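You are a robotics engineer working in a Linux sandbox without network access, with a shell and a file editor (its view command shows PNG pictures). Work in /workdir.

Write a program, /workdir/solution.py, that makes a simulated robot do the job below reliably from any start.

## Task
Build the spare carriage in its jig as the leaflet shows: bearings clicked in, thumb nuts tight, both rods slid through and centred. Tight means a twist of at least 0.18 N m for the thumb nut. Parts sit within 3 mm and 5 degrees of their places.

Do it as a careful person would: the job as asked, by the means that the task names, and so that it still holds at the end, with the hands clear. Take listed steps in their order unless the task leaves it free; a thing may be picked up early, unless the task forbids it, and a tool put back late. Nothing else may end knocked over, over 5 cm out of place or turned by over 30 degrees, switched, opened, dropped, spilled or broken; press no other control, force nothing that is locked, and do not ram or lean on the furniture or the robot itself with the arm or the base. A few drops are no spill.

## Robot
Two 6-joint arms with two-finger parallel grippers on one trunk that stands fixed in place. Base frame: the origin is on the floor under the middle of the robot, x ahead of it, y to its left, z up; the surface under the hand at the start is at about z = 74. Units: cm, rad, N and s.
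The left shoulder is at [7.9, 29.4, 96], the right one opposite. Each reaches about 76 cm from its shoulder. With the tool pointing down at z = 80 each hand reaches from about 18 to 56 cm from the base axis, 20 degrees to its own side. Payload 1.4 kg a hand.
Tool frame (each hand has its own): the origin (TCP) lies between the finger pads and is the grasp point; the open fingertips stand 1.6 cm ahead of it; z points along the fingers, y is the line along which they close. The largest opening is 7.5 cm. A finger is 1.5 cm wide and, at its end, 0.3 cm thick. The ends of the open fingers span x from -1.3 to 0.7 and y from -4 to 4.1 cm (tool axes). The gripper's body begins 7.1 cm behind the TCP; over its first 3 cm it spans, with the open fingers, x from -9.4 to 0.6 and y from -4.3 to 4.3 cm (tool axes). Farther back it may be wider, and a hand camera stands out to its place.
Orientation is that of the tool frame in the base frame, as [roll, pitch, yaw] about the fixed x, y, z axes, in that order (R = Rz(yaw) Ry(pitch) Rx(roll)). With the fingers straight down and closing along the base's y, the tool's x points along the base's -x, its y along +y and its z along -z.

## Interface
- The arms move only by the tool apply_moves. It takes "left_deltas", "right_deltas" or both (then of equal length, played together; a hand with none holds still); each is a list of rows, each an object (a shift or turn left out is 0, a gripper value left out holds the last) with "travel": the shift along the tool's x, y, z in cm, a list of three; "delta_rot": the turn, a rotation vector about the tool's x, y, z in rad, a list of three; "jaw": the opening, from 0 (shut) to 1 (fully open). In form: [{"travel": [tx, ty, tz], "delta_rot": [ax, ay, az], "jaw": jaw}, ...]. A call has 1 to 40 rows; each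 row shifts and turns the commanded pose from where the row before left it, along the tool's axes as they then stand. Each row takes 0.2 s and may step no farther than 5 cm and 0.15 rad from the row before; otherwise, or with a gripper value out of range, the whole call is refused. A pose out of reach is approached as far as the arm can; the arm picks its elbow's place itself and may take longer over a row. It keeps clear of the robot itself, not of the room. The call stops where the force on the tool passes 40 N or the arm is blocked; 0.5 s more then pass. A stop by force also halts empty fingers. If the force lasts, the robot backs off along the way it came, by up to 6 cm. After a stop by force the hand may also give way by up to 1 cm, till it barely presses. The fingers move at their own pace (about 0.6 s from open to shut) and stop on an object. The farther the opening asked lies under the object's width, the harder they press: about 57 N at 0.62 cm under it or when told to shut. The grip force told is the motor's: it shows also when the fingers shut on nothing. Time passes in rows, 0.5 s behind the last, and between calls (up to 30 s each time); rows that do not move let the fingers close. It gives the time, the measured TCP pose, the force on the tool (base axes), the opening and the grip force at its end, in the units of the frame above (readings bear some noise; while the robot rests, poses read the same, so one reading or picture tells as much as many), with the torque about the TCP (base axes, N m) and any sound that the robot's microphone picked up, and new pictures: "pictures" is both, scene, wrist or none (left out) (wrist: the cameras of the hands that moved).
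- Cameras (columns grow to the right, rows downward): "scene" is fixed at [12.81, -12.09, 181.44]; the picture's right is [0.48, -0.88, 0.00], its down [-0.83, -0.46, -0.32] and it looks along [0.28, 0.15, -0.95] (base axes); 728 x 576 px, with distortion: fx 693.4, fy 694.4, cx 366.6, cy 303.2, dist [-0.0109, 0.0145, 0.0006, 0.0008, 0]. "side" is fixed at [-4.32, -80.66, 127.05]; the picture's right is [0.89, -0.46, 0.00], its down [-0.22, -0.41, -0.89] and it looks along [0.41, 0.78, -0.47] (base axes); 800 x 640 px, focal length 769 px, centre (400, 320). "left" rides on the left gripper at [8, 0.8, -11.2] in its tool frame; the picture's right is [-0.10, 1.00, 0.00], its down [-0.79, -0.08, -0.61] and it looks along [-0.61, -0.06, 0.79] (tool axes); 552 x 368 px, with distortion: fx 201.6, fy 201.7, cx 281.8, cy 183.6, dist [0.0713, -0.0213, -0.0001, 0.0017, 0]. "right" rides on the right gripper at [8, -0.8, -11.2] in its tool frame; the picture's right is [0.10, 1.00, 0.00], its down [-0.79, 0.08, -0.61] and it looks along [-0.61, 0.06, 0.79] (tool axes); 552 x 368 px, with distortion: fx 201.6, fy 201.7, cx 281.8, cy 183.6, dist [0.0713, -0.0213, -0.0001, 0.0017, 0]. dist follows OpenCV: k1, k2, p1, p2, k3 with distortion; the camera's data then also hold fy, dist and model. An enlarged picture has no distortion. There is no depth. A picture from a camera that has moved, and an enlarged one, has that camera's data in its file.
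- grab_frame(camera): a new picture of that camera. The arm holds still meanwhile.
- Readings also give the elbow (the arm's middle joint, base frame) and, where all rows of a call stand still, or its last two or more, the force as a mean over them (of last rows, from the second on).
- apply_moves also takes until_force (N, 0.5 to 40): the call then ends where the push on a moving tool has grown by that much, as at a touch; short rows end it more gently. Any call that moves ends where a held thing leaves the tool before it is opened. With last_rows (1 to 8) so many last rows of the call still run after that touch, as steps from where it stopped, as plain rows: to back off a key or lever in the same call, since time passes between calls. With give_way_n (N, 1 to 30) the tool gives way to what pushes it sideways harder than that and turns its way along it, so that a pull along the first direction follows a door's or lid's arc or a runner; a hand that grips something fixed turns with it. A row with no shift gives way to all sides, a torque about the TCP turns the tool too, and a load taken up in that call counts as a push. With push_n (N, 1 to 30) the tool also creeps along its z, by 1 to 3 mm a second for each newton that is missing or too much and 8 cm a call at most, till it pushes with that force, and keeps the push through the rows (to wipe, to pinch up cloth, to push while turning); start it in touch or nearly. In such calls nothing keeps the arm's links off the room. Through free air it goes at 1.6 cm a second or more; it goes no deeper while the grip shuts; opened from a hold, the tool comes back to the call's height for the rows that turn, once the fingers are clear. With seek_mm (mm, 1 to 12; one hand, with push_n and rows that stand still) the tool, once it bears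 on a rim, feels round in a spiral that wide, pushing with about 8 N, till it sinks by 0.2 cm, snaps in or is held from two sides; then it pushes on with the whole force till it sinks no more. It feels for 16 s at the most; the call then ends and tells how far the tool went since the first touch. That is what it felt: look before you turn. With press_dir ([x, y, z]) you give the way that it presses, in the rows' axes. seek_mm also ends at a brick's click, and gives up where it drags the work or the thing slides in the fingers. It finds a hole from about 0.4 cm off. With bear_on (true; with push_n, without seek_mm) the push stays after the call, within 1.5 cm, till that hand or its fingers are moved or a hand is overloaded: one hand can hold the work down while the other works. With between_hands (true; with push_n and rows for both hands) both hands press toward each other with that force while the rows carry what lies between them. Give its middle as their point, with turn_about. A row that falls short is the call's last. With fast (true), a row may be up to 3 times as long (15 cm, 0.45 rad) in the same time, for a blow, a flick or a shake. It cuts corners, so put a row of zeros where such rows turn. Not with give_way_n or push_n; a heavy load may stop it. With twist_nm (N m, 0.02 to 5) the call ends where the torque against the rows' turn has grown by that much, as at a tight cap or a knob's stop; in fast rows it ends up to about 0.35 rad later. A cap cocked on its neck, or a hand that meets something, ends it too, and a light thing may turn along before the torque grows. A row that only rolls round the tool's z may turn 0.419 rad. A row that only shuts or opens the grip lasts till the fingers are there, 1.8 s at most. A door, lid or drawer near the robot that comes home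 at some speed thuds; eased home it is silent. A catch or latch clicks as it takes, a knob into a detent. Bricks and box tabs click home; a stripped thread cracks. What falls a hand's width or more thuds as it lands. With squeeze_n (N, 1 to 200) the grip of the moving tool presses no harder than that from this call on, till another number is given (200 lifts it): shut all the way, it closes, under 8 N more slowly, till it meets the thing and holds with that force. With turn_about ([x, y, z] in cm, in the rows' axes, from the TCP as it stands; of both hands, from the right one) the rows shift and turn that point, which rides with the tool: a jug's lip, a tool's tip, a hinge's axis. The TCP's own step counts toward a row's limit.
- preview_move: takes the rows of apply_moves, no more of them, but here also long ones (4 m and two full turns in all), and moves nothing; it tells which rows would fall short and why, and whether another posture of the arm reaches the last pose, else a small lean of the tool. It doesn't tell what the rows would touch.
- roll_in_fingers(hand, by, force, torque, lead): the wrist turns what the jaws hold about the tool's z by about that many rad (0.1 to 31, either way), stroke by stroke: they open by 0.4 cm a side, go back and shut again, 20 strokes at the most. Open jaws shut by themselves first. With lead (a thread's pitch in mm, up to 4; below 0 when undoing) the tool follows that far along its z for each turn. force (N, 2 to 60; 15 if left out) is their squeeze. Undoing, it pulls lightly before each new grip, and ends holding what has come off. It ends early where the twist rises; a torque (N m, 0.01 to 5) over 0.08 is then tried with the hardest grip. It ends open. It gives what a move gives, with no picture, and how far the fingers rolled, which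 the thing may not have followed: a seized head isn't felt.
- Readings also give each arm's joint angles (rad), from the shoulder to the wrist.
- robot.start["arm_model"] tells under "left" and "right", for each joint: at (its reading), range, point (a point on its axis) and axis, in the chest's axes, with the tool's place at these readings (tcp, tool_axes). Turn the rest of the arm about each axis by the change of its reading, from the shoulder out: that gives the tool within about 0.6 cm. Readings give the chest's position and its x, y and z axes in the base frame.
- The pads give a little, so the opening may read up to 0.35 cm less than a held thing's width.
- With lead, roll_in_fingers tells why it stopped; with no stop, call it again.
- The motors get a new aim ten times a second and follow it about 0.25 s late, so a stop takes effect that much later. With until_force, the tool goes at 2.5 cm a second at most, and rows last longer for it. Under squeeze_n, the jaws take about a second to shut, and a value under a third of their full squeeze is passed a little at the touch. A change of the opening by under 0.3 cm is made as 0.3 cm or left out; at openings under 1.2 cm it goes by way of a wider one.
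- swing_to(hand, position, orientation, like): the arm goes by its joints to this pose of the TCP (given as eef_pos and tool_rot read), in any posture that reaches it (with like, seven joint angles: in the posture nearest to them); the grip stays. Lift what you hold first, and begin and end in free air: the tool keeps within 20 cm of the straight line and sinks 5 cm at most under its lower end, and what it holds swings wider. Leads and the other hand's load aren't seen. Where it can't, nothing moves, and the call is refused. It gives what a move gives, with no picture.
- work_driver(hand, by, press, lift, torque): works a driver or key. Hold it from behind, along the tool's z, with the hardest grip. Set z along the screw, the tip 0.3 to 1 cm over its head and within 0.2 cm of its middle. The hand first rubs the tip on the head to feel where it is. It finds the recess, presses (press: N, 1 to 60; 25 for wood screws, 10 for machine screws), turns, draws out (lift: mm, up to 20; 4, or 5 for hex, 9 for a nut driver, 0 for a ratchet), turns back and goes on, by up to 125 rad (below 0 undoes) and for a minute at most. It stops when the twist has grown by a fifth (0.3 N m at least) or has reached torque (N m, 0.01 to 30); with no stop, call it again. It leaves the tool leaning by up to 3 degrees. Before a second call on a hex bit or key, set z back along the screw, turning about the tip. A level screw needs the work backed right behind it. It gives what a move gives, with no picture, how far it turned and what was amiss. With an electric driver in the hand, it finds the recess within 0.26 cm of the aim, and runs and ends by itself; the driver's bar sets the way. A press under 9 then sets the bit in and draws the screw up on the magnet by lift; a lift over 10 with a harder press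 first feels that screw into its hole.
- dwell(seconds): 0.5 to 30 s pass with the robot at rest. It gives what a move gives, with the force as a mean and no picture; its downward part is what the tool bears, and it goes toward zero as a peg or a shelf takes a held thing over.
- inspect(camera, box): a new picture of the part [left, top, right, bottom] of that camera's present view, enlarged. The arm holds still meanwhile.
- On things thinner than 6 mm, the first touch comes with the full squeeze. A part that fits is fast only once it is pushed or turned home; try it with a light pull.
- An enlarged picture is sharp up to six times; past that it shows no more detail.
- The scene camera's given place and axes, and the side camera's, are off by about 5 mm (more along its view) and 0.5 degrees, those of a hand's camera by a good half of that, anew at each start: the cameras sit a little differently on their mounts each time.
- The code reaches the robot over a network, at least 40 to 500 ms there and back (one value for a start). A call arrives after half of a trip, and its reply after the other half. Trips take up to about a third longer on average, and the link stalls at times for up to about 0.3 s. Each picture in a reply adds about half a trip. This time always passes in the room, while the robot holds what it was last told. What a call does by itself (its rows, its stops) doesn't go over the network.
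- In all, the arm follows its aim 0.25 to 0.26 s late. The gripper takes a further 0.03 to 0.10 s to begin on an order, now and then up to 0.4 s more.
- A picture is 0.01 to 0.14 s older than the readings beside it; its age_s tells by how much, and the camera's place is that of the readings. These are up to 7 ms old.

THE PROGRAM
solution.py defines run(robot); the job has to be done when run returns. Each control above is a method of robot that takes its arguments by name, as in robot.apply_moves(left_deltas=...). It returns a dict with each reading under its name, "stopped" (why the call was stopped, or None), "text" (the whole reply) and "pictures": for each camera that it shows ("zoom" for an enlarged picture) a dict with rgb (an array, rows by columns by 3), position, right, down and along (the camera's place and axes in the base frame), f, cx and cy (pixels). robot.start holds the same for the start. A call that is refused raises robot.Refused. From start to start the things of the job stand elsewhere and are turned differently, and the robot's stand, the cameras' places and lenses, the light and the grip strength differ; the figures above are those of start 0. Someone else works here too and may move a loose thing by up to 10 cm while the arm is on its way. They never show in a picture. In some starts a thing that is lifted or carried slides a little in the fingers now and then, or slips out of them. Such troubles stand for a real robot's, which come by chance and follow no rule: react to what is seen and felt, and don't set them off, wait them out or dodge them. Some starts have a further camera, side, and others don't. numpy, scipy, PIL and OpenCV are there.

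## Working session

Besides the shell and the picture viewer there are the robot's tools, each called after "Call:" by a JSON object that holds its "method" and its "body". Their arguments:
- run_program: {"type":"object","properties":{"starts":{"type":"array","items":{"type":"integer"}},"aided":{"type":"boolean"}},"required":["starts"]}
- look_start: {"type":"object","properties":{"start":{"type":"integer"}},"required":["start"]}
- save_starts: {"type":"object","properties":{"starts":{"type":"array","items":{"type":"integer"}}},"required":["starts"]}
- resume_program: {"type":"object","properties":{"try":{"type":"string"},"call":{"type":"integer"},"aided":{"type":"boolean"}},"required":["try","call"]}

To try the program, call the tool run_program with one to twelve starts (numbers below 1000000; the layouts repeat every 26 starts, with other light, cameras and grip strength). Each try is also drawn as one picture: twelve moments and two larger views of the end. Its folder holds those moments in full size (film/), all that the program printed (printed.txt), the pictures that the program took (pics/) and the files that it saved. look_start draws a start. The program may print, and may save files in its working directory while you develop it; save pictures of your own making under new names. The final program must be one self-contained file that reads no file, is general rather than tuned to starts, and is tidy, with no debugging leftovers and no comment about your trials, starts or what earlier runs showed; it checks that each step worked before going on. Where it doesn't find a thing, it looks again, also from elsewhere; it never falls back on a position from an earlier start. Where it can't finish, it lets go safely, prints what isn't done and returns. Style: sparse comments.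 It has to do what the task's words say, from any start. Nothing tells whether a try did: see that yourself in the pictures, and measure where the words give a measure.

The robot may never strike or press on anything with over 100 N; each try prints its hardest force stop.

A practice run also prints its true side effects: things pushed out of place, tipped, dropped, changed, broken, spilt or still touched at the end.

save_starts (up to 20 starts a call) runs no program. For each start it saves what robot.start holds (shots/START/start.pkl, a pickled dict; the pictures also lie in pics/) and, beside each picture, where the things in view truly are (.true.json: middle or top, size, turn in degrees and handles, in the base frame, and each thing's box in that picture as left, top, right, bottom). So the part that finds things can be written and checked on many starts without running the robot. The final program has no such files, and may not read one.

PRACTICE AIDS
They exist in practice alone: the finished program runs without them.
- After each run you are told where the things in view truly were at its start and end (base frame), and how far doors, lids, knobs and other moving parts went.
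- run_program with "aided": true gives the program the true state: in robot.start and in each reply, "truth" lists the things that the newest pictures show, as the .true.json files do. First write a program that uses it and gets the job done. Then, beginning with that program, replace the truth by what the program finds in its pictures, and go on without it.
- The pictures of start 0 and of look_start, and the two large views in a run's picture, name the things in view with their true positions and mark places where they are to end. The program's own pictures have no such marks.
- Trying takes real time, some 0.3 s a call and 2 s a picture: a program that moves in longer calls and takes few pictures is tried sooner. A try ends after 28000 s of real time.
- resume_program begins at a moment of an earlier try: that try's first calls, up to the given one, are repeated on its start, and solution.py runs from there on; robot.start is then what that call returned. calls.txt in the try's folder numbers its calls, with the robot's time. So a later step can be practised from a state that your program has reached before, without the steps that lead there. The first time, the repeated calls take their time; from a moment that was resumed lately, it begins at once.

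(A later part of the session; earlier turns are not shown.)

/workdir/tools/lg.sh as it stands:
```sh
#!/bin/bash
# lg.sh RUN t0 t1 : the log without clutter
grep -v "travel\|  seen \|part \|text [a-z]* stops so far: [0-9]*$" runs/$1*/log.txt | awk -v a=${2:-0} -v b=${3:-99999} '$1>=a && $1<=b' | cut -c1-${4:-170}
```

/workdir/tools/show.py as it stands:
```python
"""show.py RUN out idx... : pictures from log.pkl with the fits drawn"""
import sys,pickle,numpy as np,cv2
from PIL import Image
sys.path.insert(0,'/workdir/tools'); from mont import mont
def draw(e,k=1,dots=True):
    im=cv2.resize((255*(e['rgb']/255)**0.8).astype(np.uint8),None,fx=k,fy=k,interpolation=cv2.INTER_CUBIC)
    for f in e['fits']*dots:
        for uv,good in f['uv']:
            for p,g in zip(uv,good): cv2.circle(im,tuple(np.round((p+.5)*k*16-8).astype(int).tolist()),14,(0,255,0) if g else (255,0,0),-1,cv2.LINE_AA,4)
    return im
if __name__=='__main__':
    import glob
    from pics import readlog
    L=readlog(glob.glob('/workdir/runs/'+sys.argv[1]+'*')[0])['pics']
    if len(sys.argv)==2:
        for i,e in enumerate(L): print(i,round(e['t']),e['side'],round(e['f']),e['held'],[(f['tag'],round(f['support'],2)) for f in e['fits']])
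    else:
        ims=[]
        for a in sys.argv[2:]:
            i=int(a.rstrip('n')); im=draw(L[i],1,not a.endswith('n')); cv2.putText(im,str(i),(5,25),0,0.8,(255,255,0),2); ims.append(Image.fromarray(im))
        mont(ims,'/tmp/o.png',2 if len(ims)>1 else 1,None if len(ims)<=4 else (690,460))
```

```bash
cd /workdir && tools/lg.sh 023_start5219 250 395 200; grep fixtures runs/023_start5219/log.txt; cat tools/tr.py
```

```text
   250 c143 at grip [0.11 0.06 0.03]
   252 c144 shut 2.38 of 2.40
   254 c146 held bearing 0.88 140 1 [-0.13 -0.02  0.01 -1.04  3.02  0.28] w 2.38
   254 c146 CHECKPOINT held call 146
   261 c148 sight left doubt 0.07 sup 0.88 695 [-0.09 -0.02  0.   -0.16 -0.22  0.13]
   261 c149 held bearing 0.89 141 1 [-0.02  0.    0.03 -0.24 -2.68 -0.15] w 2.38
   264 c152 held bearing 0.93 151 1 [  0.02   0.01  -0.04  -0.66 -12.63   0.07] w 2.38
   264 c152 register 0.96 701 [ 0.07 -0.01 -0.07] [-0.04 -0.16  0.06]
   264 c152 line up [ 0.24  0.06 -1.56]
   282 c162 on clip [-1.98  1.11 -0.15]
   284 c165 held bearing 0.73 129 1 [ 0.01 -0.01  0.09  1.11  0.87  0.1 ] w 2.38
   284 c165 register 0.58 673 [ 0.22  0.12 -0.12] [0.1  0.05 0.07]
   284 c165 line up [-1.91  1.31  0.47]
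   289 c169 held bearing 0.78 130 1 [-0.03 -0.01 -0.07  0.1  -1.91  1.11] w 2.38
   289 c169 register 0.92 803 [-0.09  0.05 -0.02] [ 0.07  0.02 -0.06]
   289 c169 line up [-2.65  0.95 -0.83]
   293 c172 held bearing 0.82 137 1 [ 0.03 -0.01 -0.01  0.99 -1.39  1.13] w 2.38
   293 c172 register 0.92 659 [ 0.05 -0.09 -0.13] [ 0.21 -0.1  -0.22]
   293 c172 line up [-2.66  0.98 -0.83]
   300 c174 SURPRISE [0 1 2 3 4 5] [-0.0, 0.074, -0.021, 0.007, 0.045, 0.002] [0.41 1.4  0.32 1.53 1.41 0.43]
   303 c176    text left stopped in row 5 (left hand): the force on the tool passed its limit at 57 N (the readings are from after the stop); the commanded pose is now the measured one
   303 c177 SETBACK stopped in row 5 (left hand): the force on the tool passed its limit at 57 N (the readings are from after the stop); the commanded pose is now the measured one
   309 c181 held bearing 0.66 183 1 [ 0.12  0.01 -0.2   1.93 -0.03 -0.79] w 2.38
   309 c181 CHECKPOINT held call 181
   312 c183 sight left doubt 0.05 sup 0.86 744 [-0.01 -0.05 -0.05 -0.17 -0.24 -0.2 ]
   312 c184 held bearing 0.89 192 1 [ 0.1   0.   -0.16 -0.59 -0.18 -1.43] w 2.38
   315 c187 held bearing 0.88 194 1 [ 0.    0.   -0.   -0.06 -1.76 -0.26] w 2.38
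   315 c187 register 0.92 710 [ 0.03 -0.07 -0.07] [ 0.12 -0.25  0.06]
   315 c187 line up [ 0.24 -0.64 -0.4 ]
   318 c190 held bearing 0.91 190 1 [ -0.03  -0.    -0.03  -0.1  -24.    -0.39] w 2.38
   318 c190 register 0.88 913 [-0.05  0.03  0.  ] [0.17 0.16 0.05]
   318 c190 line up [-0.81  0.26 -1.41]
   324 c193 held bearing 0.69 158 1 [-0.01 -0.    0.15  0.8   0.01  0.06] w 2.38
   324 c193 register 0.50 593 [ 0.29  0.02 -0.39] [ 0.23 -0.09 -0.21]
   324 c193 line up [-2.17  1.57  0.77]
   335 c197    text left stopped in row 5 (left hand): the force on the tool passed its limit at 64 N (the readings are from after the stop); the commanded pose is now the measured one
   335 c198 SETBACK stopped in row 5 (left hand): the force on the tool passed its limit at 64 N (the readings are from after the stop); the commanded pose is now the measured one
   341 c202 held bearing 0.92 186 1 [-0.09  0.    0.03 -0.69  0.56  0.14] w 2.38
   341 c202 CHECKPOINT held call 202
   344 c204 sight left doubt 0.05 sup 0.86 741 [ 0.01 -0.07 -0.03 -0.1  -0.44 -0.03]
   344 c205 held bearing 0.81 182 1 [ 0.13 -0.   -0.17 -0.63 -2.95 -0.77] w 2.38
   347 c208 held bearing 0.91 172 3 [ 0.   -0.   -0.01  0.22 18.5   0.76] w 2.38
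   347 c208 register 0.93 665 [ 0.07 -0.02 -0.05] [ 0.19 -0.26  0.04]
   347 c208 line up [ 0.4  -0.79 -0.44]
   351 c211 held bearing 0.90 198 1 [-0.01  0.    0.01 -0.22  7.2  -0.18] w 2.38
   351 c211 register 0.91 1114 [-0.03  0.01  0.06] [0.07 0.06 0.14]
   351 c211 line up [-0.2  -0.36 -1.24]
   355 c214 held bearing 0.90 182 1 [ 0.01 -0.   -0.    0.2  -3.9   0.23] w 2.38
   355 c214 register 0.88 1116 [-0.03 -0.01  0.02] [-0.   -0.01  0.11]
   355 c214 line up [-0.05 -0.16 -1.28]
   364 c220 on clip [-0.04  0.01 -0.35]
   366 c223 held bearing 0.81 186 1 [-0.   -0.    0.    0.22 -2.95  0.1 ] w 2.38
   366 c223 register 0.87 1142 [ 0.01 -0.04  0.01] [-0.05  0.07 -0.06]
   366 c223 line up [-0.16  0.04 -0.8 ]
   377 c231 on clip [-0.06  0.04 -0.31]
   379 c234 held bearing 0.88 185 1 [-0.01  0.    0.01 -0.22  3.1   0.01] w 2.38
   379 c234 register 0.88 1105 [-0.02 -0.    0.01] [ 0.   -0.06  0.03]
   379 c234 line up [-0.36  0.13 -1.1 ]
   381 c237 held bearing 0.84 186 1 [-0.   -0.   -0.01  0.15 -2.53  0.02] w 2.38
   381 c237 register 0.88 1147 [ 0.02  0.01 -0.01] [ 0.02 -0.01  0.02]
   381 c237 line up [-0.04  0.04 -1.2 ]
   388 c241 on clip [-0.06  0.01 -0.34]
   392 c243 CHECKPOINT let go call 243
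   392 c244 seen at bearing [0.58 0.65] 125 [ 0.03 -0.02  0.08  6.85  0.23  0.72]
   392 c244 NOT DONE bearing
   392 c244 plan bearing [44.27 10.15 77.43] [-0.03  0.99  0.12] left margin 1.00 merit 2.34 z [ 0.26  0.01 -0.97] y [-0.03  1.    0.  ]
   395 c246 glimpse 0.70 838 [ 0.11  0.03 -0.02]
   395 c247 measure bearing 0.72 144 [-0.05  0.12  0.12] [-0.02  0.99  0.11]
   395 c247 plan bearing [44.21 10.27 77.48] [-0.02  0.99  0.11] left margin 1.00 merit 2.35 z [ 0.17  0.   -0.98] y [-0.02  1.    0.  ]
    86 c49 fixtures [('jig', 0.0, array([48.49,  6.64])), ('parts board', 0.83, array([49.75, 31.75])), ('cover rest', 0.89, array([29.75, 24.25])), ('rod rest', 0.81, array([ 39. , -11.5])), ('leaflet', 0.84, array([62.25,  1.  ]))]
exec(open('/tmp/lib.py').read())
import sys,glob
L=pickle.load(open(glob.glob('/workdir/runs/'+sys.argv[1]+'*/log.pkl')[0],'rb'))['trace']
t0,t1=float(sys.argv[2]),float(sys.argv[3])
np.set_printoptions(precision=3,suppress=True,linewidth=250)
for e in L:
    if t0<=e['t']<=t1:
        k=Kinematics(e['side'],vec(6,30 if e['side']=='left' else -30,96))
        d=twist(k.forward(e['q']),k.forward(e['aim']))
        print('%.0f'%e['t'],e['n'],'lag',e['aim']-e['q'],'off',np.round(d[:3],1),np.round(norm(d[3:]),2),'p',np.round(e['p'],2),'F',e['F'],'M',e['M'],'w',e['w'])
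```

```bash
cd /workdir && cat src/d_arm.py src/f_plan.py
```

```text
# ---------------------------------------------------------------- one arm

GAINS = vec(80, 80, 80, 10, 10, 10)                       # N m per rad
DRAG = vec(0.005, 0.028, 0.018, 0.023, 0.017, 0.014)      # how far friction holds a joint back
SLACK = vec(3.0, 2.2, 0.4, 0.9, 3.3, 2.1) / 1000          # play between a motor and its link
GRAIN = vec(0.6, 0.8, 1.0, 1.2, 1.5, 3.0) / 1000          # smaller steps are not made
JITTER = 0.08                                             # cm by which each command comes out differently
# What the motors' readings miss (joint offsets, sag under weight, the stand's place): mean and spread.
USUAL = np.r_[np.zeros(6), -0.008, -0.003, -0.016, 0, np.zeros(3)]
UNKNOWN = np.r_[0.03, 0.025, 0.025, 0.04, 0.04, 0.05, 0.005, 0.005, 0.006, 0.006, 2.0, 2.0, 0.7]
JOINTS = np.arange(6)
SPARE = 0.55                                              # cm of reach; a straighter elbow misreads forces


class Setback(Exception):
    """A step went wrong and has to be tried anew."""


class Stuck(Exception):
    """The job can't be carried on."""


def twist(a, b):
    """The shift and turn that take pose a to pose b."""
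    return np.r_[b.p - a.p, rotvec(b.R @ a.R.T)]


class Arm:
    """Commands joint angles through the tool's rows, ahead of the joints by their friction."""

    def __init__(self, robot, side):
        self.robot, self.side, self.sign = robot, side, 1 if side == "left" else -1
        points = robot.start["arm_model"][side]["point"]
        self.kin = Kinematics(side, vec(*points[0][:2], points[1][2]) + np.round(robot.start["chest position"], 1))
        self.q, self.play = np.delete(robot.start[side + "_joint angles"], 2), np.zeros(6)
        self.heard = ""
        self.read(robot.start)
        self.lens = robot.start["pictures"][side]
        first = Picture(self.lens)
        self.mount = self.eye = self.reading.inv() @ first.pose
        self.looks, self.tint = 1, table_tint(first, vec(-0.16, -0.2))
        self.errors, self.spread, self.trim = USUAL, np.diag(UNKNOWN ** 2), Pose()
        self.drag = np.array([DRAG, 0 * DRAG, -DRAG])
        self.jaw, self.held, self.hold, self.gripped = OPENING, None, Pose(), 0.0
        self.resume()

    def read(self, reply):
        self.reading = Pose(Rotation.from_euler("xyz", reply[self.side + "_tool_rot"]).as_matrix(),
                            reply[self.side + "_eef_pos"])
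        self.follow(self.sharpen(np.delete(reply[self.side + "_joint angles"], 2), self.reading, 0.035, 0.0018))
        self.width, self.stopped = reply[self.side + "_grip_width"], reply["stopped"]
        self.reply = reply
        self.heard += reply.get("heard") or ""

    def sharpen(self, q, pose, shift, turn):
        J, W = self.kin.jacobian(q), stiffness(shift, turn)
        return q + np.linalg.solve(J.T @ W @ J + np.eye(6) / 0.002 ** 2, J.T @ W @ twist(self.kin.forward(q), pose))

    def follow(self, q):
        self.q, self.play = q, np.clip(self.play + q - self.q, -SLACK, SLACK)

    def links(self):
        return self.q - self.play

    def resume(self):
        """Commands the arm to where it stands; the errors of the calls since then add up."""
        self.aim, here = self.q.copy(), self.kin.forward(self.q)
        with contextlib.suppress(self.robot.Refused):
            self.read(self.robot.swing_to(hand=self.side, position=here.p.tolist(),
                                          orientation=Rotation.from_matrix(here.R).as_euler("xyz").tolist()))
        self.way, self.load, self.calls = np.zeros(6, int), np.zeros(6), 0

    def bend(self, q, errors):
        pose, points, axes = self.kin.chain(q)
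        masses = np.array([points[2], points[3], pose([-4.4, 0, -12])])
        levers = [(masses[min(j - 1, 2):] - points[j]).sum(0) for j in range(1, 5)]
        weight = [a[0] * r[1] - a[1] * r[0] for a, r in zip(axes[1:5], levers)]
        return errors[:6] + np.r_[0, errors[6:10] * weight / vec(60, 40, 12, 5), 0]

    def model(self, q, errors):
        return self.kin.forward(q + self.bend(q, errors)).moved(errors[10:])

    def pose(self, q=None):
        return self.trim @ self.model(self.links() if q is None else q, self.errors)

    def solve(self, pose):
        """Link angles at which the tool has this pose, and the room left to the arm's limits."""
        bent, reach = self.kin.inverse((self.trim.inv() @ pose).moved(-self.errors[10:]))
        if reach < 0:
            return bent, reach
        q = bent - self.bend(bent, self.errors)
        straight = (UPPER + FORE) * (1 - math.cos(max(0.0, q[2] - ELBOW_SET) / 2))
        return q, min(reach, straight, 10 * float(np.min(np.minimum(q - LIMITS[:, 0], LIMITS[:, 1] - q))) - 0.3)

    def reachable(self, pose, margin=SPARE):
        """The pose, drawn toward the shoulder as far as the arm needs."""
        for _ in range(40):
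            q, spare = self.solve(pose)
            if spare > margin or q[2] > 0.7:
                break
            pose = pose.moved(min(0.5, margin - spare + 0.05) * unit((self.kin.base - pose.p) * (1, 1, 0)))
        return pose

    def holds(self):
        return self.width > self.gripped - 0.45

    def split(self, a, b):
        """The way between two sets of joint angles, in steps that a row may take."""
        shift, turn = self.kin.forward(a).gap(self.kin.forward(b))
        if shift < 4.8 and turn < 0.145 and np.abs(b - a).max() < 0.3:
            return [b]
        return self.split(a, (a + b) / 2) + self.split((a + b) / 2, b)

    def send(self, aims, **options):
        """Runs through these commanded joint angles, a row for each."""
        aims = np.clip(aims, LIMITS[:, 0] + vec(0, 0, ELBOW_SET, 0, 0, 0) + 0.005, LIMITS[:, 1] - 0.005)
        steps = [q for a, b in zip([self.aim, *aims], aims) for q in self.split(a, b)]
        for first in range(0, len(steps), 40):
            poses = [self.kin.forward(q) for q in [self.aim] + steps[first:first + 40]]
            rows = [{"travel": d.p.tolist(), "delta_rot": rotvec(d.R).tolist(), "jaw": self.jaw / OPENING}
                    for d in (a.inv() @ b for a, b in zip(poses, poses[1:]))]
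            self.read(self.robot.apply_moves(**{self.side + "_deltas": rows}, **options))
            self.aim, stopped, self.calls = steps[first + len(rows) - 1], self.stopped, self.calls + 1
            trace(self, len(rows))  #DBG
            if stopped:
                self.resume()
            if self.held and not self.holds():
                raise Setback("the " + self.held.kind.name + " slipped out")
            if stopped:
                raise Setback(stopped)

    def glide(self, goals, force=None, free=True, rest=1, push=False, **options):
        """Moves the links through these angles, ending with this force (N) on what the tool touches."""
        free = free and force is None and not self.load.any()
        if free and len(goals) > 3 and self.calls > 18:
            self.resume()
        at, fresh = self.links(), np.zeros(6, bool)
        aim = self.q + (self.drag[0] + self.drag[2]) / 2
        before, load = self.load, np.zeros(6)
        if force is not None:
            load = self.kin.jacobian(goals[-1])[:3].T @ force / 100 / GAINS
        aims, start = [], self.q
        for i, goal in enumerate(goals):
            moves = np.abs(goal - at) > GRAIN
            self.way = np.where(moves, np.sign(goal - at), self.way).astype(int)
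            at, fresh = np.where(moves, goal, at), fresh | moves
            aim = np.where(moves, goal + self.way * SLACK + self.drag[1 - self.way, JOINTS], aim)
            if push:
                load = self.kin.jacobian(goal)[:3].T @ force / 100 / GAINS
            aims.append(aim + before + (load - before) * min(1, (i + 1) / (2 if push else len(goals))))
            self.follow(np.where(moves & (np.abs(goal - goals[-1]) > 0.03), goal + self.way * SLACK, self.q))
        self.load = load
        self.send(aims + aims[-1:] * rest, **options)
        if free and fresh.any():
            self.feel(np.flatnonzero(fresh), np.abs(self.q - start) < GRAIN / 2)

    def feel(self, moved, stuck):
        """Learns, from how far the moved joints stayed behind, how much they have to be led."""
        way, usual = self.way[moved], DRAG[moved]
        surprise = (self.aim - self.q + 0.002 * self.way * stuck)[moved] - self.drag[1 - way, moved]
        if np.abs(surprise).max() > 0.06:
            note('SURPRISE', moved, np.round(surprise, 3).tolist(), self.q)  #DBG
            return self.resume()
        jitter, change = JITTER * np.linalg.pinv(self.kin.jacobian(self.aim))[moved, :3], np.diag((0.3 * usual) ** 2)
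        drag = self.drag[1 - way, moved] + change @ np.linalg.solve(1.55 * change + jitter @ jitter.T, surprise)
        bound = np.minimum(usual + 0.002, 0.025)
        self.drag[1 - way, moved] = way * usual + np.clip(drag - way * usual, -bound, bound)

    def press(self, force, rows=4):
        """Presses with this force on what the tool touches, from the posture in which it stands."""
        load = self.kin.jacobian(self.links())[:3].T @ force / 100 / GAINS
        before, aim = self.aim, self.q + load + DRAG * np.clip(load / DRAG, -1, 1)
        self.load = aim - self.q
        self.send([before + (aim - before) * min(1, (i + 1) / rows) for i in range(rows + 1)])

    def easiest(self, force):
        """A push that presses down with this force, leaning as far as it takes to spare the wrist."""
        J = self.kin.jacobian(self.links())[:3, 3:].T
        lean = np.r_[np.linalg.lstsq(J[:, :2], J[:, 2], rcond=None)[0], 0]
        pushes = [force * (unit(lean) * min(norm(lean), math.tan(skew * RAD)) - UP) for skew in range(12, 31)]
        return next((push for push in pushes if np.abs(J @ push).max() < 105), pushes[-1])

    def sweep(self, a, b, step=3.5):
        """Joint angles from a to b, easing off toward the end."""
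        shift, angle = self.kin.forward(a).gap(self.kin.forward(b))
        n = math.ceil(1.4 * max(shift / step, angle / 0.11, np.abs(b - a).max() / 0.15)) + 1
        return [a + (b - a) * s * s * (3 - 2 * s) for s in np.arange(1, n + 1) / n]

    def line(self, a, b, step=1.0):
        """Joint angles along the straight way between two poses."""
        shift, angle = a.gap(b)
        n = max(1, math.ceil(1.3 * max(shift / step, angle / (0.06 * step))))
        return [self.solve(a.toward(b, math.sin(s * math.pi / 2)))[0] for s in np.arange(1, n + 1) / n]

    def arc(self, start, angle, centre):
        """Joint angles that turn the tool from a pose about the upright through a point."""
        pace = np.r_[0.3, 0.7, np.ones(max(0, math.ceil(abs(angle) / 0.13) - 2)), 0.7, 0.3]
        return [self.solve(start.turned(angle * s * UP, centre))[0] for s in np.cumsum(pace) / pace.sum()]

    def move(self, pose, step=1.0, **options):
        self.glide(self.line(self.pose(), pose, step), **options)

    def miss(self, pose, point):
        """What a point of the tool still lacks of its place at this pose."""
        return pose(point) - self.pose()(point)

    def settle(self, pose, point, near=0.035, tries=4):
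        """Brings a point of the tool to its place, moving as few joints as will do."""
        for _ in range(tries):
            here, J = self.pose(), self.kin.jacobian(self.links())
            J[:3] += np.cross(J[3:].T, here.R @ point).T
            weight = 1 / vec(0.02, 0.02, 0.04, 0.006, 0.006, 0.006)
            error = np.r_[self.miss(pose, point), rotvec(pose.R @ here.R.T)] * weight
            if norm(error[:3]) < near / 0.02 and norm(error[3:]) < 3:
                return
            J, choices = J * weight[:, None], []
            for used in itertools.product((False, True), repeat=6):
                step = np.linalg.lstsq(J * used, error, rcond=1e-6)[0]
                step *= np.abs(step) > GRAIN
                noise = GRAIN * np.where(step * self.way < 0, 2.0, 0.6) * (step != 0)
                choices.append((norm(error - J @ step) ** 2 + norm(J * noise) ** 2, step))
            step = min(choices, key=lambda c: c[0])[1]
            if not step.any():
                return
            self.glide([self.links() + step])

    def open(self, width):
        self.held, self.jaw = None, min(width, OPENING)
        self.send([self.aim])

    def shut(self, force):
        self.jaw = 0.0
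        self.send([self.aim] * 2, squeeze_n=force)

    def camera(self):
        return self.pose() @ self.eye

    def box(self, points, zoom):
        """The part of the camera's view that holds these points."""
        lens, local = self.lens, self.camera().inv()(points)
        n = local[:, :2] / np.maximum(local[:, 2:], 1)
        r = np.minimum(np.sum(n * n, 1, keepdims=True), 2.5)
        uv = lens["f"] * n * (1 + lens["dist"][0] * r + lens["dist"][1] * r * r) + [lens["cx"], lens["cy"]]
        size = vec(*lens["rgb"].shape[1::-1])
        lo, hi = np.clip(uv.min(0), 0, size), np.clip(uv.max(0), 0, size)
        half = size / 2 * np.clip(((hi - lo) / size).max(), 1 / zoom, 1)
        middle = np.clip((lo + hi) / 2, half, size - half)
        return np.r_[middle - half, middle + half]

    def look(self, box):
        reply = self.robot.inspect(camera=self.side, box=np.round(box).astype(int).tolist())
        pic = Picture(reply["pictures"]["zoom"])
        self.heard += reply.get("heard") or ""
        self.looks += 1
        self.mount = self.mount.toward(self.reading.inv() @ pic.pose, 1 / max(self.looks, 12))
        self.follow(self.sharpen(self.q, pic.pose @ self.mount.inv(), 0.008, 0.0004))
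        pic.pose, pic.links, pic.tint = self.camera(), self.links(), self.tint
        pic.hand = finger_solids(self.width), self.eye.inv()
        keep(self, pic)  #DBG
        return pic

    def look_at(self, points, zoom=6.0):
        return self.look(self.box(points, zoom))

    def find_fingers(self):
        """Measures where the camera sits on the gripper."""
        solids, nominal = finger_solids(self.width), self.mount.inv()
        pic = self.look_at(self.pose()(np.vstack([s.corners for s in solids[:4]])))
        fit = Fit([pic], solids, slide(pic, solids, nominal, (), 25), stiffness(0.3, 0.003), prior=nominal)
        if fit.support > 0.7:
            self.eye = fit.pose.inv()
        return fit.support > 0.7

    def expect(self, place):
        """A fixed thing's pose before the camera, its change with the arm's errors, and its spread."""
        seen = lambda errors: (self.model(self.links(), errors) @ self.eye).inv() @ place
        pose = seen(self.errors)
        H = np.array([twist(pose, seen(self.errors + d)) for d in 1e-4 * np.eye(len(UNKNOWN))]).T / 1e-4
        return pose, H, H @ self.spread @ H.T

    def learn(self, place, fit):
        """Corrects the arm's model by a fitted view of a thing whose place is known."""
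        noise = np.linalg.inv(fit.information) + np.linalg.inv(stiffness(0.12, 0.003))
        before = self.errors
        for _ in range(2):
            pose, H, spread = self.expect(place)
            gain = self.spread @ H.T @ np.linalg.inv(spread + noise)
            self.errors = before + gain @ (twist(pose, fit.pose) + H @ (self.errors - before))
        self.spread = self.spread - gain @ H @ self.spread

    def anchor(self, place, seen):
        """Trims the model, for moves close by, so that a thing seen at this pose is at its place."""
        self.trim = place @ (self.camera() @ seen).inv() @ self.trim


# ---------------------------------------------------------------- planning

TILTS = np.r_[-30:45:5, 44, 47, 50, 52] * RAD
CLEAR = 0.1


class Hull:
    """Several convex solids, each grown by a margin."""

    def __init__(self, solids, margins):
        self.normals = np.vstack([s.normals for s in solids]).T
        self.offsets = np.concatenate([s.offsets + m for s, m in zip(solids, margins)])
        self.starts = np.cumsum([0] + [len(s.offsets) for s in solids[:-1]])

    def distance(self, points):
        return np.maximum.reduceat(points @ self.normals - self.offsets, self.starts, 1).min(1)


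class Hand:
    """The gripper with its wrist and camera, for keeping clear of things."""

    def __init__(self, sign, width):
        across = lambda side, y0, y1: Solid(*[[(x, y, z) for x, z in side] for y in (y0, y1)], DARK)
        solids = finger_solids(width)[:4] + [
            across([(0.6, -4.5), (-6.5, -4.5), (-9.5, -5), (-9.5, -6), (0.6, -6)], -width / 2 - 2.4, width / 2 + 2.4),
            prism(oblong(-4.45, 0, 5.05, max(4.3, width / 2 + 2.8)), -8.7, -6, DARK),
            cylinder(2.9, -19, -8.7, DARK, n=8, x=-4.4),
            prism(oblong(-7.5, 0, 6, 3.3), -20, -14, DARK),
            prism(oblong(3, 0.4 * sign, 5, 0.9), -12.9, -11.7, DARK),
            across([(8.9, -11), (10.2, -12.3), (8.6, -13.9), (7, -12.3)], 0.8 * sign - 1.2, 0.8 * sign + 1.2)]
        margins = [0, 0.1, 0, 0.1, 0.3, 0.4, 0.8, 1.0, 0.4, 0.35]
        self.hull = Hull(solids, margins)
        self.corners = np.vstack([s.corners for s in solids])
        self.margins = np.repeat(margins, [len(s.corners) for s in solids])


hand_of = functools.lru_cache(None)(Hand)


class Room:
    """What the hand has to keep clear of."""

    def __init__(self, things):
        self.points = np.vstack([t.pose(t.kind.points) for t in things])
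        slabs = [s.placed(t.pose) for t in things for s in t.kind.slabs]
        self.slabs = Hull(slabs, [0.0] * len(slabs))
        self.tree = spatial.cKDTree(self.points)

    def distance(self, points):
        return min(self.gap(points).min(), self.tree.query(points)[0].min())

    def gap(self, points):
        return np.minimum(points[:, 2] - TABLE, self.slabs.distance(points))

    def clearance(self, arm, tool, width):
        hand = hand_of(arm.sign, round(width, 1))
        least = np.min(self.gap(tool(hand.corners)) - hand.margins)
        if least > 0:
            local = (self.points - tool.p) @ tool.R
            near = (np.abs(local[:, 1]) < 8) & (np.abs(local[:, 0] + 1.5) < 14) & (np.abs(local[:, 2] + 9) < 13)
            least = min(least, hand.hull.distance(local[near]).min(initial=9))
        return least

    def ease(self, arm, tool, widths, clear=CLEAR, lift=4.0, margin=SPARE):
        """How well the arm can take up this pose from above; None if it can't."""
        q, spare = arm.solve(tool)
        if spare < margin or arm.solve(tool.moved(lift * UP))[1] < margin - 0.07:
            return None
        least = 9
        for pose, width in [(tool, w) for w in widths] + [(tool.moved(1.2 * UP), widths[0])]:
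            least = min(least, self.clearance(arm, pose, width))
            if least < clear:
                return None
        return (min(least, 0.6) / 0.6 + 0.8 * math.sqrt(min(spare, 2.5) / 2.5) - 0.4 * ramp(q[2], 1.1, 0.65)
                - 0.3 * math.acos(min(1, -tool.R[2, 2])) - 0.1 * abs(q[5]))


class Grip:
    """A way to take a thing: the tool's pose, the thing's pose in the tool, and its width."""

    def __init__(self, tool, hold, width, cost=0.0):
        self.tool, self.hold, self.width, self.cost = tool, hold, width, cost
        self.key = tuple(np.round(np.r_[hold.R[:, 2] * 12, hold.p * 4]).astype(int))


def pinch(R, centre, depth):
    """The tool's pose with its fingers' lowest corner this far below a point between them."""
    anchor = vec(0.5 * np.clip(-R[2, 0] / 0.64, -1, 1), 0, 1.49)
    lowest = min(R[2] @ vec(x, 0, 1.49) for x in (FRONT, -0.65))
    return Pose(R, vec(*(centre - R @ anchor)[:2], centre[2] - depth - lowest))


def small_grips(part):
    kind, centre, axis = part.kind, part.pose.p, part.pose.R[:, 2]
    upright = abs(axis[2]) > 0.995
    if upright:
        axis = np.sign(axis[2]) * UP
    if kind is not NUT and axis[2] < 0:
        axis = -axis
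    below = min(kind.extent(axis), 1.0) - 0.3
    for yaw in (0 if upright else math.atan2(axis[1], axis[0])) + np.arange(36) * 10 * RAD:
        for tilt in TILTS:
            R = tool_axes(yaw, tilt)
            local = R.T @ axis
            skew = math.asin(min(1, abs(local[1])))
            if skew < (12 if abs(axis[2]) > 0.5 else 31) * RAD:
                tool, width, local = pinch(R, centre, below), 2 * kind.radius, unit(local * (1, 0, 1))
            elif skew > 78 * RAD and kind is BEARING:
                tool, width, local, skew = pinch(R, centre, 0.25), 2 * kind.half, vec(0, 1, 0), math.pi / 2 - skew
            else:
                continue
            if kind is not NUT and local[2] > 0:
                local = -local
            grip = Grip(tool, Pose(about(local), tool.inv()(centre)), width, 1.5 * skew)
            grip.span = width * math.cos(skew) + 2 * (kind.half + kind.radius - width / 2) * math.sin(skew)
            yield grip


def cover_grips(cover):
    for yaw, tilt, roll in itertools.product((90, -90), range(0, 55, 5), (0, 6, -6, 11, -11)):
        R = cover.pose.R @ rot(roll * RAD * vec(0, 1, 0)) @ tool_axes(yaw * RAD, tilt * RAD)
        for y in (0, -1.8, 1.8, -5.2, 5.2):
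            depth = min(0.65 + 2.5 * abs(roll) * RAD, cover.pose.p[2] - TABLE - 0.12 - 2.9 * abs(roll) * RAD)
            tool = pinch(R, cover.pose([0, y, 0]), depth)
            grip = Grip(tool, tool.inv() @ cover.pose, 5.0, 0.05 * abs(y) + 0.04 * abs(roll))
            grip.span, grip.key = 5.0, (yaw, tilt, roll, y)
            yield grip


def rod_grips(rod, tilts=(25, 30, 35), lengths=(12.0, 13.5)):
    """Grips that point along the rod, with so much of it standing out ahead."""
    for sign, tilt, lean, ahead in itertools.product((1, -1), tilts, range(-48, 49, 8), lengths):
        axis = sign * rod.pose.R[:, 2]
        R = rot(lean * RAD * axis) @ tool_axes(math.atan2(axis[1], axis[0]), tilt * RAD)
        depth = min(0.9, rod.pose.p[2] - TABLE - 0.12)
        tool = pinch(R, rod.pose.p + (10 - ahead) * axis, depth)
        tool = tool.moved(R[:, 1] * tool.inv()(rod.pose.p)[1])
        cost = 0.03 * (35 - tilt) + 0.004 * abs(lean) + 0.1 * (ahead - 12)
        grip = Grip(tool, Pose(about(R.T @ axis), tool.inv()(rod.pose.p)), 0.8, cost)
        grip.span, grip.key = 0.8, (tilt, ahead)
        yield grip


def nut_grip(centre, heading, tilt):
    return pinch(tool_axes(heading, tilt), centre, 0.2)


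def grips(thing):
    return {COVER: cover_grips, ROD: rod_grips}.get(thing.kind, small_grips)(thing)


def seatings(kind, place):
    """The poses in which a thing fills its place."""
    if kind is COVER:
        return [place, place @ Pose(rot(math.pi * UP))]
    flips = (0,) if kind is NUT else (0, math.pi)
    return [place @ Pose(rot([flip, 0, 0]) @ rot(spin * UP)) for flip in flips for spin in np.arange(0, 360, 6) * RAD]


def best(choices):
    """Of (merit, ...) tuples, the best one that has a merit."""
    return max((c for c in choices if c[0] is not None), key=lambda c: c[0], default=None)
```

```bash
cd /workdir && python tools/tr.py 023_start5219 255 340; grep "travel" runs/023_start5219/log.txt | awk '$1>250 && $1<345'; sed -n 1,163p src/a_geom.py | sed -n 90,163p
```

```text
261 26 lag [ 0.006  0.033 -0.035  0.014  0.02   0.013] off [ 0.2 -0.1 -0.6] 0.03 p [43.84 10.38 83.53] F [-8.2, 5.0, -0.8] M [-0.1, 0.05, -0.08] w 2.38
264 5 lag [-0.013  0.031  0.003 -0.013 -0.022 -0.019] off [-0.1  0.4 -1.4] 0.03 p [44.24 10.13 80.73] F [-1.6, 0.5, 2.0] M [0.13, 0.02, 0.08] w 2.38
269 11 lag [-0.011  0.008  0.01  -0.02   0.016 -0.002] off [ 0.4  0.6 -0.7] 0.02 p [46.56  8.78 78.69] F [-6.6, 1.5, 3.7] M [-0.39, -1.05, 0.01] w 2.38
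270 2 lag [-0.003  0.01  -0.025 -0.003  0.057  0.022] off [ 0.8  0.7 -0.3] 0.06 p [46.6   8.77 78.62] F [-5.6, 0.9, 1.6] M [-0.53, -0.81, -0.05] w 2.38
271 2 lag [-0.004 -0.005 -0.025 -0.002  0.06   0.02 ] off [1.1 0.7 0.5] 0.07 p [46.69  8.9  78.63] F [-4.3, 0.7, 0.2] M [-0.35, -0.45, -0.08] w 2.38
272 2 lag [-0.003 -0.01  -0.017 -0.006  0.057  0.007] off [1.  0.7 0.5] 0.07 p [46.79  8.89 78.76] F [-4.2, -0.1, -0.3] M [-0.36, -0.53, 0.02] w 2.38
274 2 lag [-0.017  0.    -0.022  0.001  0.051  0.006] off [1.1 1.2 0.2] 0.06 p [46.68  8.95 78.61] F [-5.0, -0.6, -0.4] M [-0.26, -0.56, -0.05] w 2.38
277 12 lag [-0.017 -0.019  0.     0.019  0.04   0.007] off [0.5 1.3 0.8] 0.04 p [46.58  9.25 78.95] F [6.5, -5.4, -1.3] M [0.09, 0.07, -0.16] w 2.38
278 2 lag [-0.017  0.001  0.023  0.019  0.021  0.006] off [-0.4  1.4 -0.4] 0.05 p [46.44  9.31 79.02] F [-4.7, -0.8, 0.6] M [-0.06, -0.12, -0.11] w 2.38
279 2 lag [-0.017 -0.     0.026  0.028  0.023  0.006] off [-0.6  1.5 -0.3] 0.06 p [46.38  9.34 78.96] F [5.6, -5.8, 2.0] M [0.2, -0.06, -0.15] w 2.38
282 10 lag [-0.017  0.057 -0.051  0.043  0.05  -0.001] off [-0.1  1.8 -1.5] 0.07 p [46.53  9.19 78.73] F [-9.1, 1.7, 3.5] M [0.03, -0.15, -0.07] w 2.38
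284 8 lag [-0.017  0.054 -0.039  0.001  0.047 -0.006] off [ 0.5  1.5 -1.9] 0.05 p [46.72  9.13 78.69] F [-10.2, 1.5, 5.2] M [-0.21, -0.93, -0.02] w 2.38
287 6 lag [-0.011 -0.056  0.041 -0.032  0.018  0.005] off [0.9 0.4 1.4] 0.05 p [45.58  9.47 80.24] F [10.8, -5.9, -1.9] M [-0.05, 0.12, 0.0] w 2.38
289 6 lag [-0.022  0.082 -0.059  0.01   0.055 -0.008] off [ 0.4  2.  -2.7] 0.06 p [47.06  9.4  80.02] F [-10.9, 1.8, 7.9] M [-0.36, -0.84, 0.02] w 2.38
293 9 lag [-0.001  0.11  -0.05   0.012  0.059  0.044] off [-0.8  1.2 -4.1] 0.11 p [47.21  9.27 79.89] F [-8.0, 4.7, 16.3] M [-0.96, -1.99, -0.21] w 2.38
297 11 lag [ 0.     0.112 -0.034  0.001  0.079  0.063] off [-0.8  1.5 -4.6] 0.13 p [47.08  9.26 80.  ] F [-16.9, 8.3, 17.7] M [-1.39, -2.7, -0.26] w 2.38
300 11 lag [ 0.002  0.125 -0.038  0.005  0.081  0.032] off [-1.1  1.7 -5.1] 0.13 p [47.08  9.28 79.74] F [-18.0, 8.6, 20.6] M [-1.29, -3.01, -0.12] w 2.38
303 9 lag [ 0.029  0.619 -0.006  0.008  0.126  0.089] off [-16.6   8.  -23.2] 0.65 p [47.29  8.95 79.3 ] F [-3.4, 1.7, 9.5] M [-0.88, -2.6, -0.08] w 2.38
309 7 lag [-0.009 -0.041  0.012 -0.014  0.017  0.011] off [0.8 0.4 1.4] 0.05 p [45.99  9.75 83.5 ] F [13.7, -5.5, -1.2] M [-0.08, 0.1, -0.04] w 2.38
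312 8 lag [ 0.009 -0.044  0.02  -0.02   0.023  0.016] off [ 0.4 -0.3  1.4] 0.05 p [44.53 10.6  83.33] F [10.3, -4.1, 0.0] M [-0.05, 0.16, -0.06] w 2.38
315 6 lag [ 0.006  0.023  0.022 -0.02  -0.023 -0.018] off [-0.9 -0.2 -1.4] 0.04 p [44.3  10.72 79.25] F [1.5, 0.3, 2.5] M [0.14, 0.03, 0.1] w 2.38
318 4 lag [-0.    -0.049  0.006  0.003 -0.023 -0.015] off [ 0.2 -0.5  2. ] 0.05 p [45.24  9.96 80.27] F [0.8, 0.2, -3.5] M [0.07, -0.14, 0.08] w 2.38
324 20 lag [-0.027  0.069 -0.024  0.01   0.023 -0.031] off [-0.2  2.  -2.6] 0.05 p [46.86  8.74 78.16] F [-3.2, -2.2, 7.1] M [0.3, -0.11, 0.01] w 2.38
327 8 lag [-0.01  -0.047  0.02  -0.019  0.019 -0.002] off [1.  0.4 1.5] 0.05 p [46.03  9.18 79.97] F [11.3, -5.4, -1.5] M [-0.05, 0.12, 0.04] w 2.38
330 11 lag [-0.003  0.097 -0.055  0.029  0.083  0.005] off [-0.6  1.9 -3.3] 0.11 p [46.95  8.9  78.07] F [-3.2, 0.5, 8.6] M [-0.06, -0.03, -0.03] w 2.38
333 11 lag [-0.006  0.085 -0.001  0.001  0.092  0.002] off [-0.9  2.3 -4. ] 0.12 p [46.98  8.88 78.03] F [-1.7, -0.6, 11.3] M [-0.04, -0.17, -0.13] w 2.38
335 9 lag [ 0.011  0.629 -0.088  0.045  0.108  0.022] off [-15.6   8.6 -21.7] 0.6 p [46.56  8.82 77.4 ] F [-6.5, 3.0, 1.3] M [0.02, -0.02, -0.01] w 2.38
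   254 c146 travel left [44.38 10.22 83.73] rise 3 least 3.33
   309 c181 travel left [44.38 10.17 83.54] rise 0 least 2.56
   341 c202 travel left [44.39 10.17 83.53] rise 0 least 1.77
        return Pose(self.R @ rot(t * rotvec(self.R.T @ other.R)), self.p + t * (other.p - self.p))

    def gap(self, other):
        return norm(other.p - self.p), norm(rotvec(self.R.T @ other.R))


def tool_axes(yaw, tilt, roll=0.0):
    """Fingers down, leaning toward the heading `yaw` by `tilt`, the camera on the other side."""
    down = np.diag([-1.0, 1.0, -1.0])
    return rot([0, 0, yaw]) @ rot([0, -tilt, 0]) @ down @ rot([0, 0, roll])


# ---------------------------------------------------------------- arm kinematics

SHOULDER, UPPER, FORE, WRIST, ELBOW_SET = 2.0, 26.4, 25.225, 7.4, 0.24
FLANGE = vec(4.4, 0, 16.63)
LIMITS = np.array([[-2.583, 3.019], [-1.535, 2.059], [0.035, 3.054],
                   [-1.535, 1.535], [0.035, 3.106], [-2.059, 2.059]])
MIRROR = np.diag([1.0, -1.0, 1.0])


class Kinematics:
    """Closed-form model of one arm; the left is the mirror image of the right."""

    def __init__(self, side, base):
        self.M = MIRROR if side == "left" else np.eye(3)
        self.base = np.array(base, float)

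    def chain(self, q):
        out, side = level(q[0]), level(q[0] + math.pi / 2)
        along = lambda a: math.sin(a) * out + math.cos(a) * UP
        a3 = q[1] + q[2] + q[3]
        shoulder = SHOULDER * out
        elbow = shoulder + UPPER * along(q[1])
        wrist = elbow + FORE * along(q[1] + q[2] - ELBOW_SET)
        centre = wrist + WRIST * along(a3)
        z = math.sin(q[4]) * along(a3) + math.cos(q[4]) * side
        w = along(a3 + math.pi / 2)
        x = math.cos(q[5]) * w + math.sin(q[5]) * cross(z, w)
        R = np.stack([x, cross(z, x), z], 1)
        points = np.array([0 * out, shoulder, elbow, wrist, centre, centre]) @ self.M + self.base
        axes = np.array([UP, side, side, side, w, z]) @ self.M * self.M[1, 1]
        return Pose(self.M @ R @ self.M, self.M @ (centre + R @ FLANGE) + self.base), points, axes

    def forward(self, q):
        return self.chain(q)[0]

    def jacobian(self, q):
        pose, points, axes = self.chain(q)
        return np.vstack([np.cross(axes, pose.p - points).T, axes.T])

    def inverse(self, pose):
        """Joint angles, and the reach to spare in cm (below zero: out of reach)."""
        R = self.M @ pose.R @ self.M
        centre = self.M @ (pose.p - self.base) - R @ FLANGE
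        q0 = math.atan2(centre[1], centre[0])
        out, side = level(q0), level(q0 + math.pi / 2)
        x, z = R[:, 0], R[:, 2]
        a3 = math.atan2(z @ out, z[2]) % (2 * math.pi)
        r = centre @ out - WRIST * math.sin(a3) - SHOULDER
        h = centre[2] - WRIST * math.cos(a3)
        d = math.hypot(r, h)
        bend = math.acos(max(-1, min(1, (d * d - UPPER ** 2 - FORE ** 2) / (2 * UPPER * FORE))))
        q1 = math.atan2(r, h) - math.atan2(FORE * math.sin(bend), UPPER + FORE * math.cos(bend))
        q2 = bend + ELBOW_SET
        w = math.cos(a3) * out - math.sin(a3) * UP
        q = vec(q0, q1, q2, a3 - q1 - q2, math.acos(max(-1, min(1, z @ side))),
                math.atan2(-R[:, 1] @ w, x @ w))
        return q, UPPER + FORE - d

    def spare(self, pose):
        """Room to the nearest limit: cm of reach, or tenths of a radian of a joint."""
        q, reach = self.inverse(pose)
        return min(reach, 10 * float(np.min(np.minimum(q - LIMITS[:, 0], LIMITS[:, 1] - q))))
```

```bash
cd /workdir && grep -n "CHECKPOINT nut\|SETBACK\|NOT DONE\|STUCK" runs/023_start5201/log.txt; grep -v "travel" runs/023_start5201/log.txt | awk '$1>=960 && $1<=1340' | grep -v "sight\|part [bis]\|seen [bis]\|  turn\| regrip\|seen at nut" | cut -c1-190 | head -130
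```

```text
340:   670 c455 CHECKPOINT nut call 455
374:   756 c510 NOT DONE nut
460:  1102 c683 CHECKPOINT nut call 683
515:  1332 c834 STUCK no nut could be found
   969 c616 turn -2.10 False did [ 0.   -0.01 -2.09] at [ 0.22 -0.2  -0.02] [-0.02, 0.05, 0.15] 2.41
   984 c623 turn -2.10 False did [ 0.01 -0.01 -2.09] at [ 0.24 -0.12 -0.07] [-0.01, 0.08, 0.16] 2.41
   999 c631 turn -2.10 False did [ 0.   -0.01 -2.09] at [ 0.22 -0.19  0.  ] [-0.04, 0.08, 0.1] 2.41
  1014 c638 turn -2.10 False did [-0.   -0.01 -2.1 ] at [ 0.2  -0.2  -0.06] [0.03, 0.08, 0.1] 2.41
  1028 c645 turn -2.09 False did [ 0.01 -0.01 -2.09] at [ 0.22 -0.23 -0.04] [-0.04, 0.06, 0.11] 2.41
  1042 c651 turn -2.10 False did [ 0.  -0.  -2.1] at [ 0.29 -0.2  -0.05] [-0.04, 0.04, 0.13] 2.41
  1057 c659 turn -2.10 False did [-0.   -0.   -2.09] at [ 0.22 -0.19 -0.05] [0.04, 0.08, 0.16] 2.41
  1070 c665 turn -2.10 False did [-0.01 -0.01 -2.09] at [ 0.2  -0.26  0.  ] [-0.03, 0.08, 0.11] 2.41
  1085 c671 turn -2.10 True did [-0.01 -0.01 -2.08] at [ 0.34 -0.24 -0.04] [0.16, 0.07, 0.44] 2.41
  1098 c680 tighten [0.31 0.44 0.42 0.51]
  1102 c683 CHECKPOINT nut call 683
  1332 c834 STUCK no nut could be found
```

```bash
cd /workdir && grep -v "travel" runs/023_start5201/log.txt | awk '$1>=670 && $1<=830' | grep -v "sight\|part [bis]\|seen [bis]" | cut -c1-190 | head -90; python tools/show.py 023_start5201 | awk '$2>=690 && $2<=790'
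```

```text
   670 c454 CHECKPOINT let go call 454
   670 c455 seen at cover [0.92 0.21 0.23] 228 [ 0.14  0.1   0.07  0.23  0.01 -0.05]
   670 c455 CHECKPOINT nut call 455
   670 c455 plan nut [70.7  13.58 75.43] [-0.67  0.44  0.6 ] left margin None merit 3.98 z [ 0.66 -0.43 -0.62] y [0.55 0.84 0.  ]
   684 c459 refit parts board [0.56 0.56 0.55 0.55 0.56 0.56] 78 own 0.56 78 [-0.25  0.03 -0.01  0.01  0.   -0.57]
   684 c459   seen nut [71.58 13.22 74.65] [-0.  0.  1.] [  0.86   0.99 112.     2.03]
   684 c459   seen nut [66.29 16.24 75.45] [0. 0. 1.] [  0.61   0.87 114.     1.65]
   684 c459 plan nut [71.58 13.22 74.65] [-0.  0.  1.] left margin 1.00 merit 1.32 z [ 0.72 -0.26 -0.64] y [0.34 0.94 0.  ]
   688 c462 measure nut 0.73 97 [-0.12  0.01 -0.04] [-0.02 -0.    1.  ]
   693 c466 at grip [-0.21  0.06 -0.56]
   696 c468 shut 2.48 of 2.60
   698 c470 held nut 0.97 89 1 [-0.12  0.02  0.03 -0.55 -1.14 -0.02] w 2.48
   698 c470 CHECKPOINT held call 470
   702 c473 held nut 0.93 83 1 [-0.07 -0.02  0.13 -0.2  -0.08 -0.12] w 2.48
   704 c476 held nut 0.91 88 1 [ 0.    0.   -0.   -0.3  -0.11 -0.19] w 2.48
   704 c476 register 0.73 1533 [-0.01  0.11 -0.25] [ 0.3  -0.18  0.03]
   704 c476 line up [ 0.41  0.03 -0.75]
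   706 c479 held nut 0.92 87 1 [-0.   -0.    0.   -0.18  0.08 -0.09] w 2.48
   706 c479 register 0.76 1707 [ 0.03 -0.03  0.01] [-0.08  0.    0.12]
   706 c479 line up [ 0.12 -0.07 -0.85]
   712 c484 lined [-0.06  0.07 -0.19]
   714 c485   feel 0 0.33 0.66 -0.02 lead 0.15 [-0.6, -0.8, 3.0]
   717 c486   feel 0 0.40 0.53 0.12 lead 0.60 [14.3, -11.6, -1.5]
   720 c487 turn -0.90 False did [ 0.   -0.02 -0.9 ] at [ 0.25 -0.29 -0.06] [-0.01, -0.08, 0.1] 2.48
   724 c490 CHECKPOINT let go call 490
   724 c490 strokes right 40.00 80.32 -39.68
   741 c497 seen at nut [0.11 0.08 0.24] 102 [ 0.11 -0.02  0.14 -2.05 -1.15  0.43]
   752 c506 regrip [ 0.12 -0.15 -0.07] 0.10
   756 c510 glimpse 0.85 891 [ 0.   -0.08 -0.  ]
   756 c510 NOT DONE nut
   756 c510 plan nut [66.29 16.24 75.45] [0. 0. 1.] left margin 1.00 merit 2.22 z [ 0.78 -0.14 -0.62] y [0.17 0.98 0.  ]
   771 c514 refit parts board [0.8] 384 own 0.81 383 [ 0.22 -0.06 -0.13  0.46 -0.06  0.47]
   771 c514   seen nut [66.16 16.24 75.45] [-0.  0.  1.] [  0.66   0.95 112.     1.79]
   771 c514 plan nut [66.16 16.24 75.45] [-0.  0.  1.] left margin 1.00 merit 2.22 z [ 0.78 -0.14 -0.62] y [0.17 0.98 0.  ]
   774 c517 measure nut 0.93 96 [ 0.02  0.01 -0.08] [-0.02 -0.    1.  ]
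   777 c519 at grip [-0.06  0.02 -0.21]
   780 c521 shut 2.48 of 2.60
   782 c523 held nut 0.87 63 1 [-0.03  0.01  0.09 -0.35 -1.12  0.26] w 2.48
   782 c523 CHECKPOINT held call 523
   786 c526 held nut 0.97 58 1 [-0.01 -0.    0.01 -0.2   0.02 -0.18] w 2.48
   788 c529 held nut 0.90 58 1 [-0.06 -0.02  0.1  -0.24 -0.17 -0.04] w 2.48
   788 c529 register 0.64 1580 [ 0.   -0.03 -0.1 ] [-0.15 -0.14 -0.14]
   788 c529 line up [-0.03 -0.15 -1.36]
   794 c534 lined [0.   0.02 0.06]
   796 c535   feel 0 -0.09 0.40 -0.13 lead 0.15 [1.2, -1.5, 4.6]
   799 c536   feel 0 -0.04 0.11 -0.06 lead 0.47 [11.4, -9.0, -0.3]
   801 c537   feel 0.10 0.03 0.31 -0.14 lead 0.44 [-12.0, 9.1, 3.2]
   803 c538   feel -0.10 0.37 -0.34 0.09 lead 0.39 [11.8, -9.4, 0.0]
   806 c539 turn -0.90 False did [-0.  -0.  -0.9] at [-0.   -0.17 -0.17] [-0.05, -0.05, 0.16] 2.48
   810 c542 CHECKPOINT let go call 542
   810 c542 strokes right 40.00 80.32 -39.68
   827 c549 seen at nut [0.88 0.88 0.35] 104 [-0.11 -0.15  0.71  1.54  0.43  0.22]
129 698 left 674 nut [('held', 0.97)]
130 702 left 311 nut [('sight', 0.8)]
131 702 left 674 nut [('held', 0.93)]
132 704 left 671 nut [('held', 0.91), ('reg', 0.73)]
133 704 left 528 nut [('reg', 0.73)]
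134 706 left 670 nut [('held', 0.92), ('reg', 0.76)]
135 706 left 513 nut [('reg', 0.76)]
136 739 right 211 None [('sight', 0.92)]
137 741 right 674 None [('seated', 0.24)]
138 756 right 431 None [('glimpse', 0.85)]
139 771 left 772 None [('refit', 0.8), ('seen', 0.95)]
140 774 left 670 None [('measure', 0.93)]
141 782 left 674 nut [('held', 0.87)]
142 786 left 314 nut [('sight', 0.72)]
143 786 left 674 nut [('held', 0.97)]
144 788 left 674 nut [('held', 0.9), ('reg', 0.64)]
145 788 left 511 nut [('reg', 0.64)]
```

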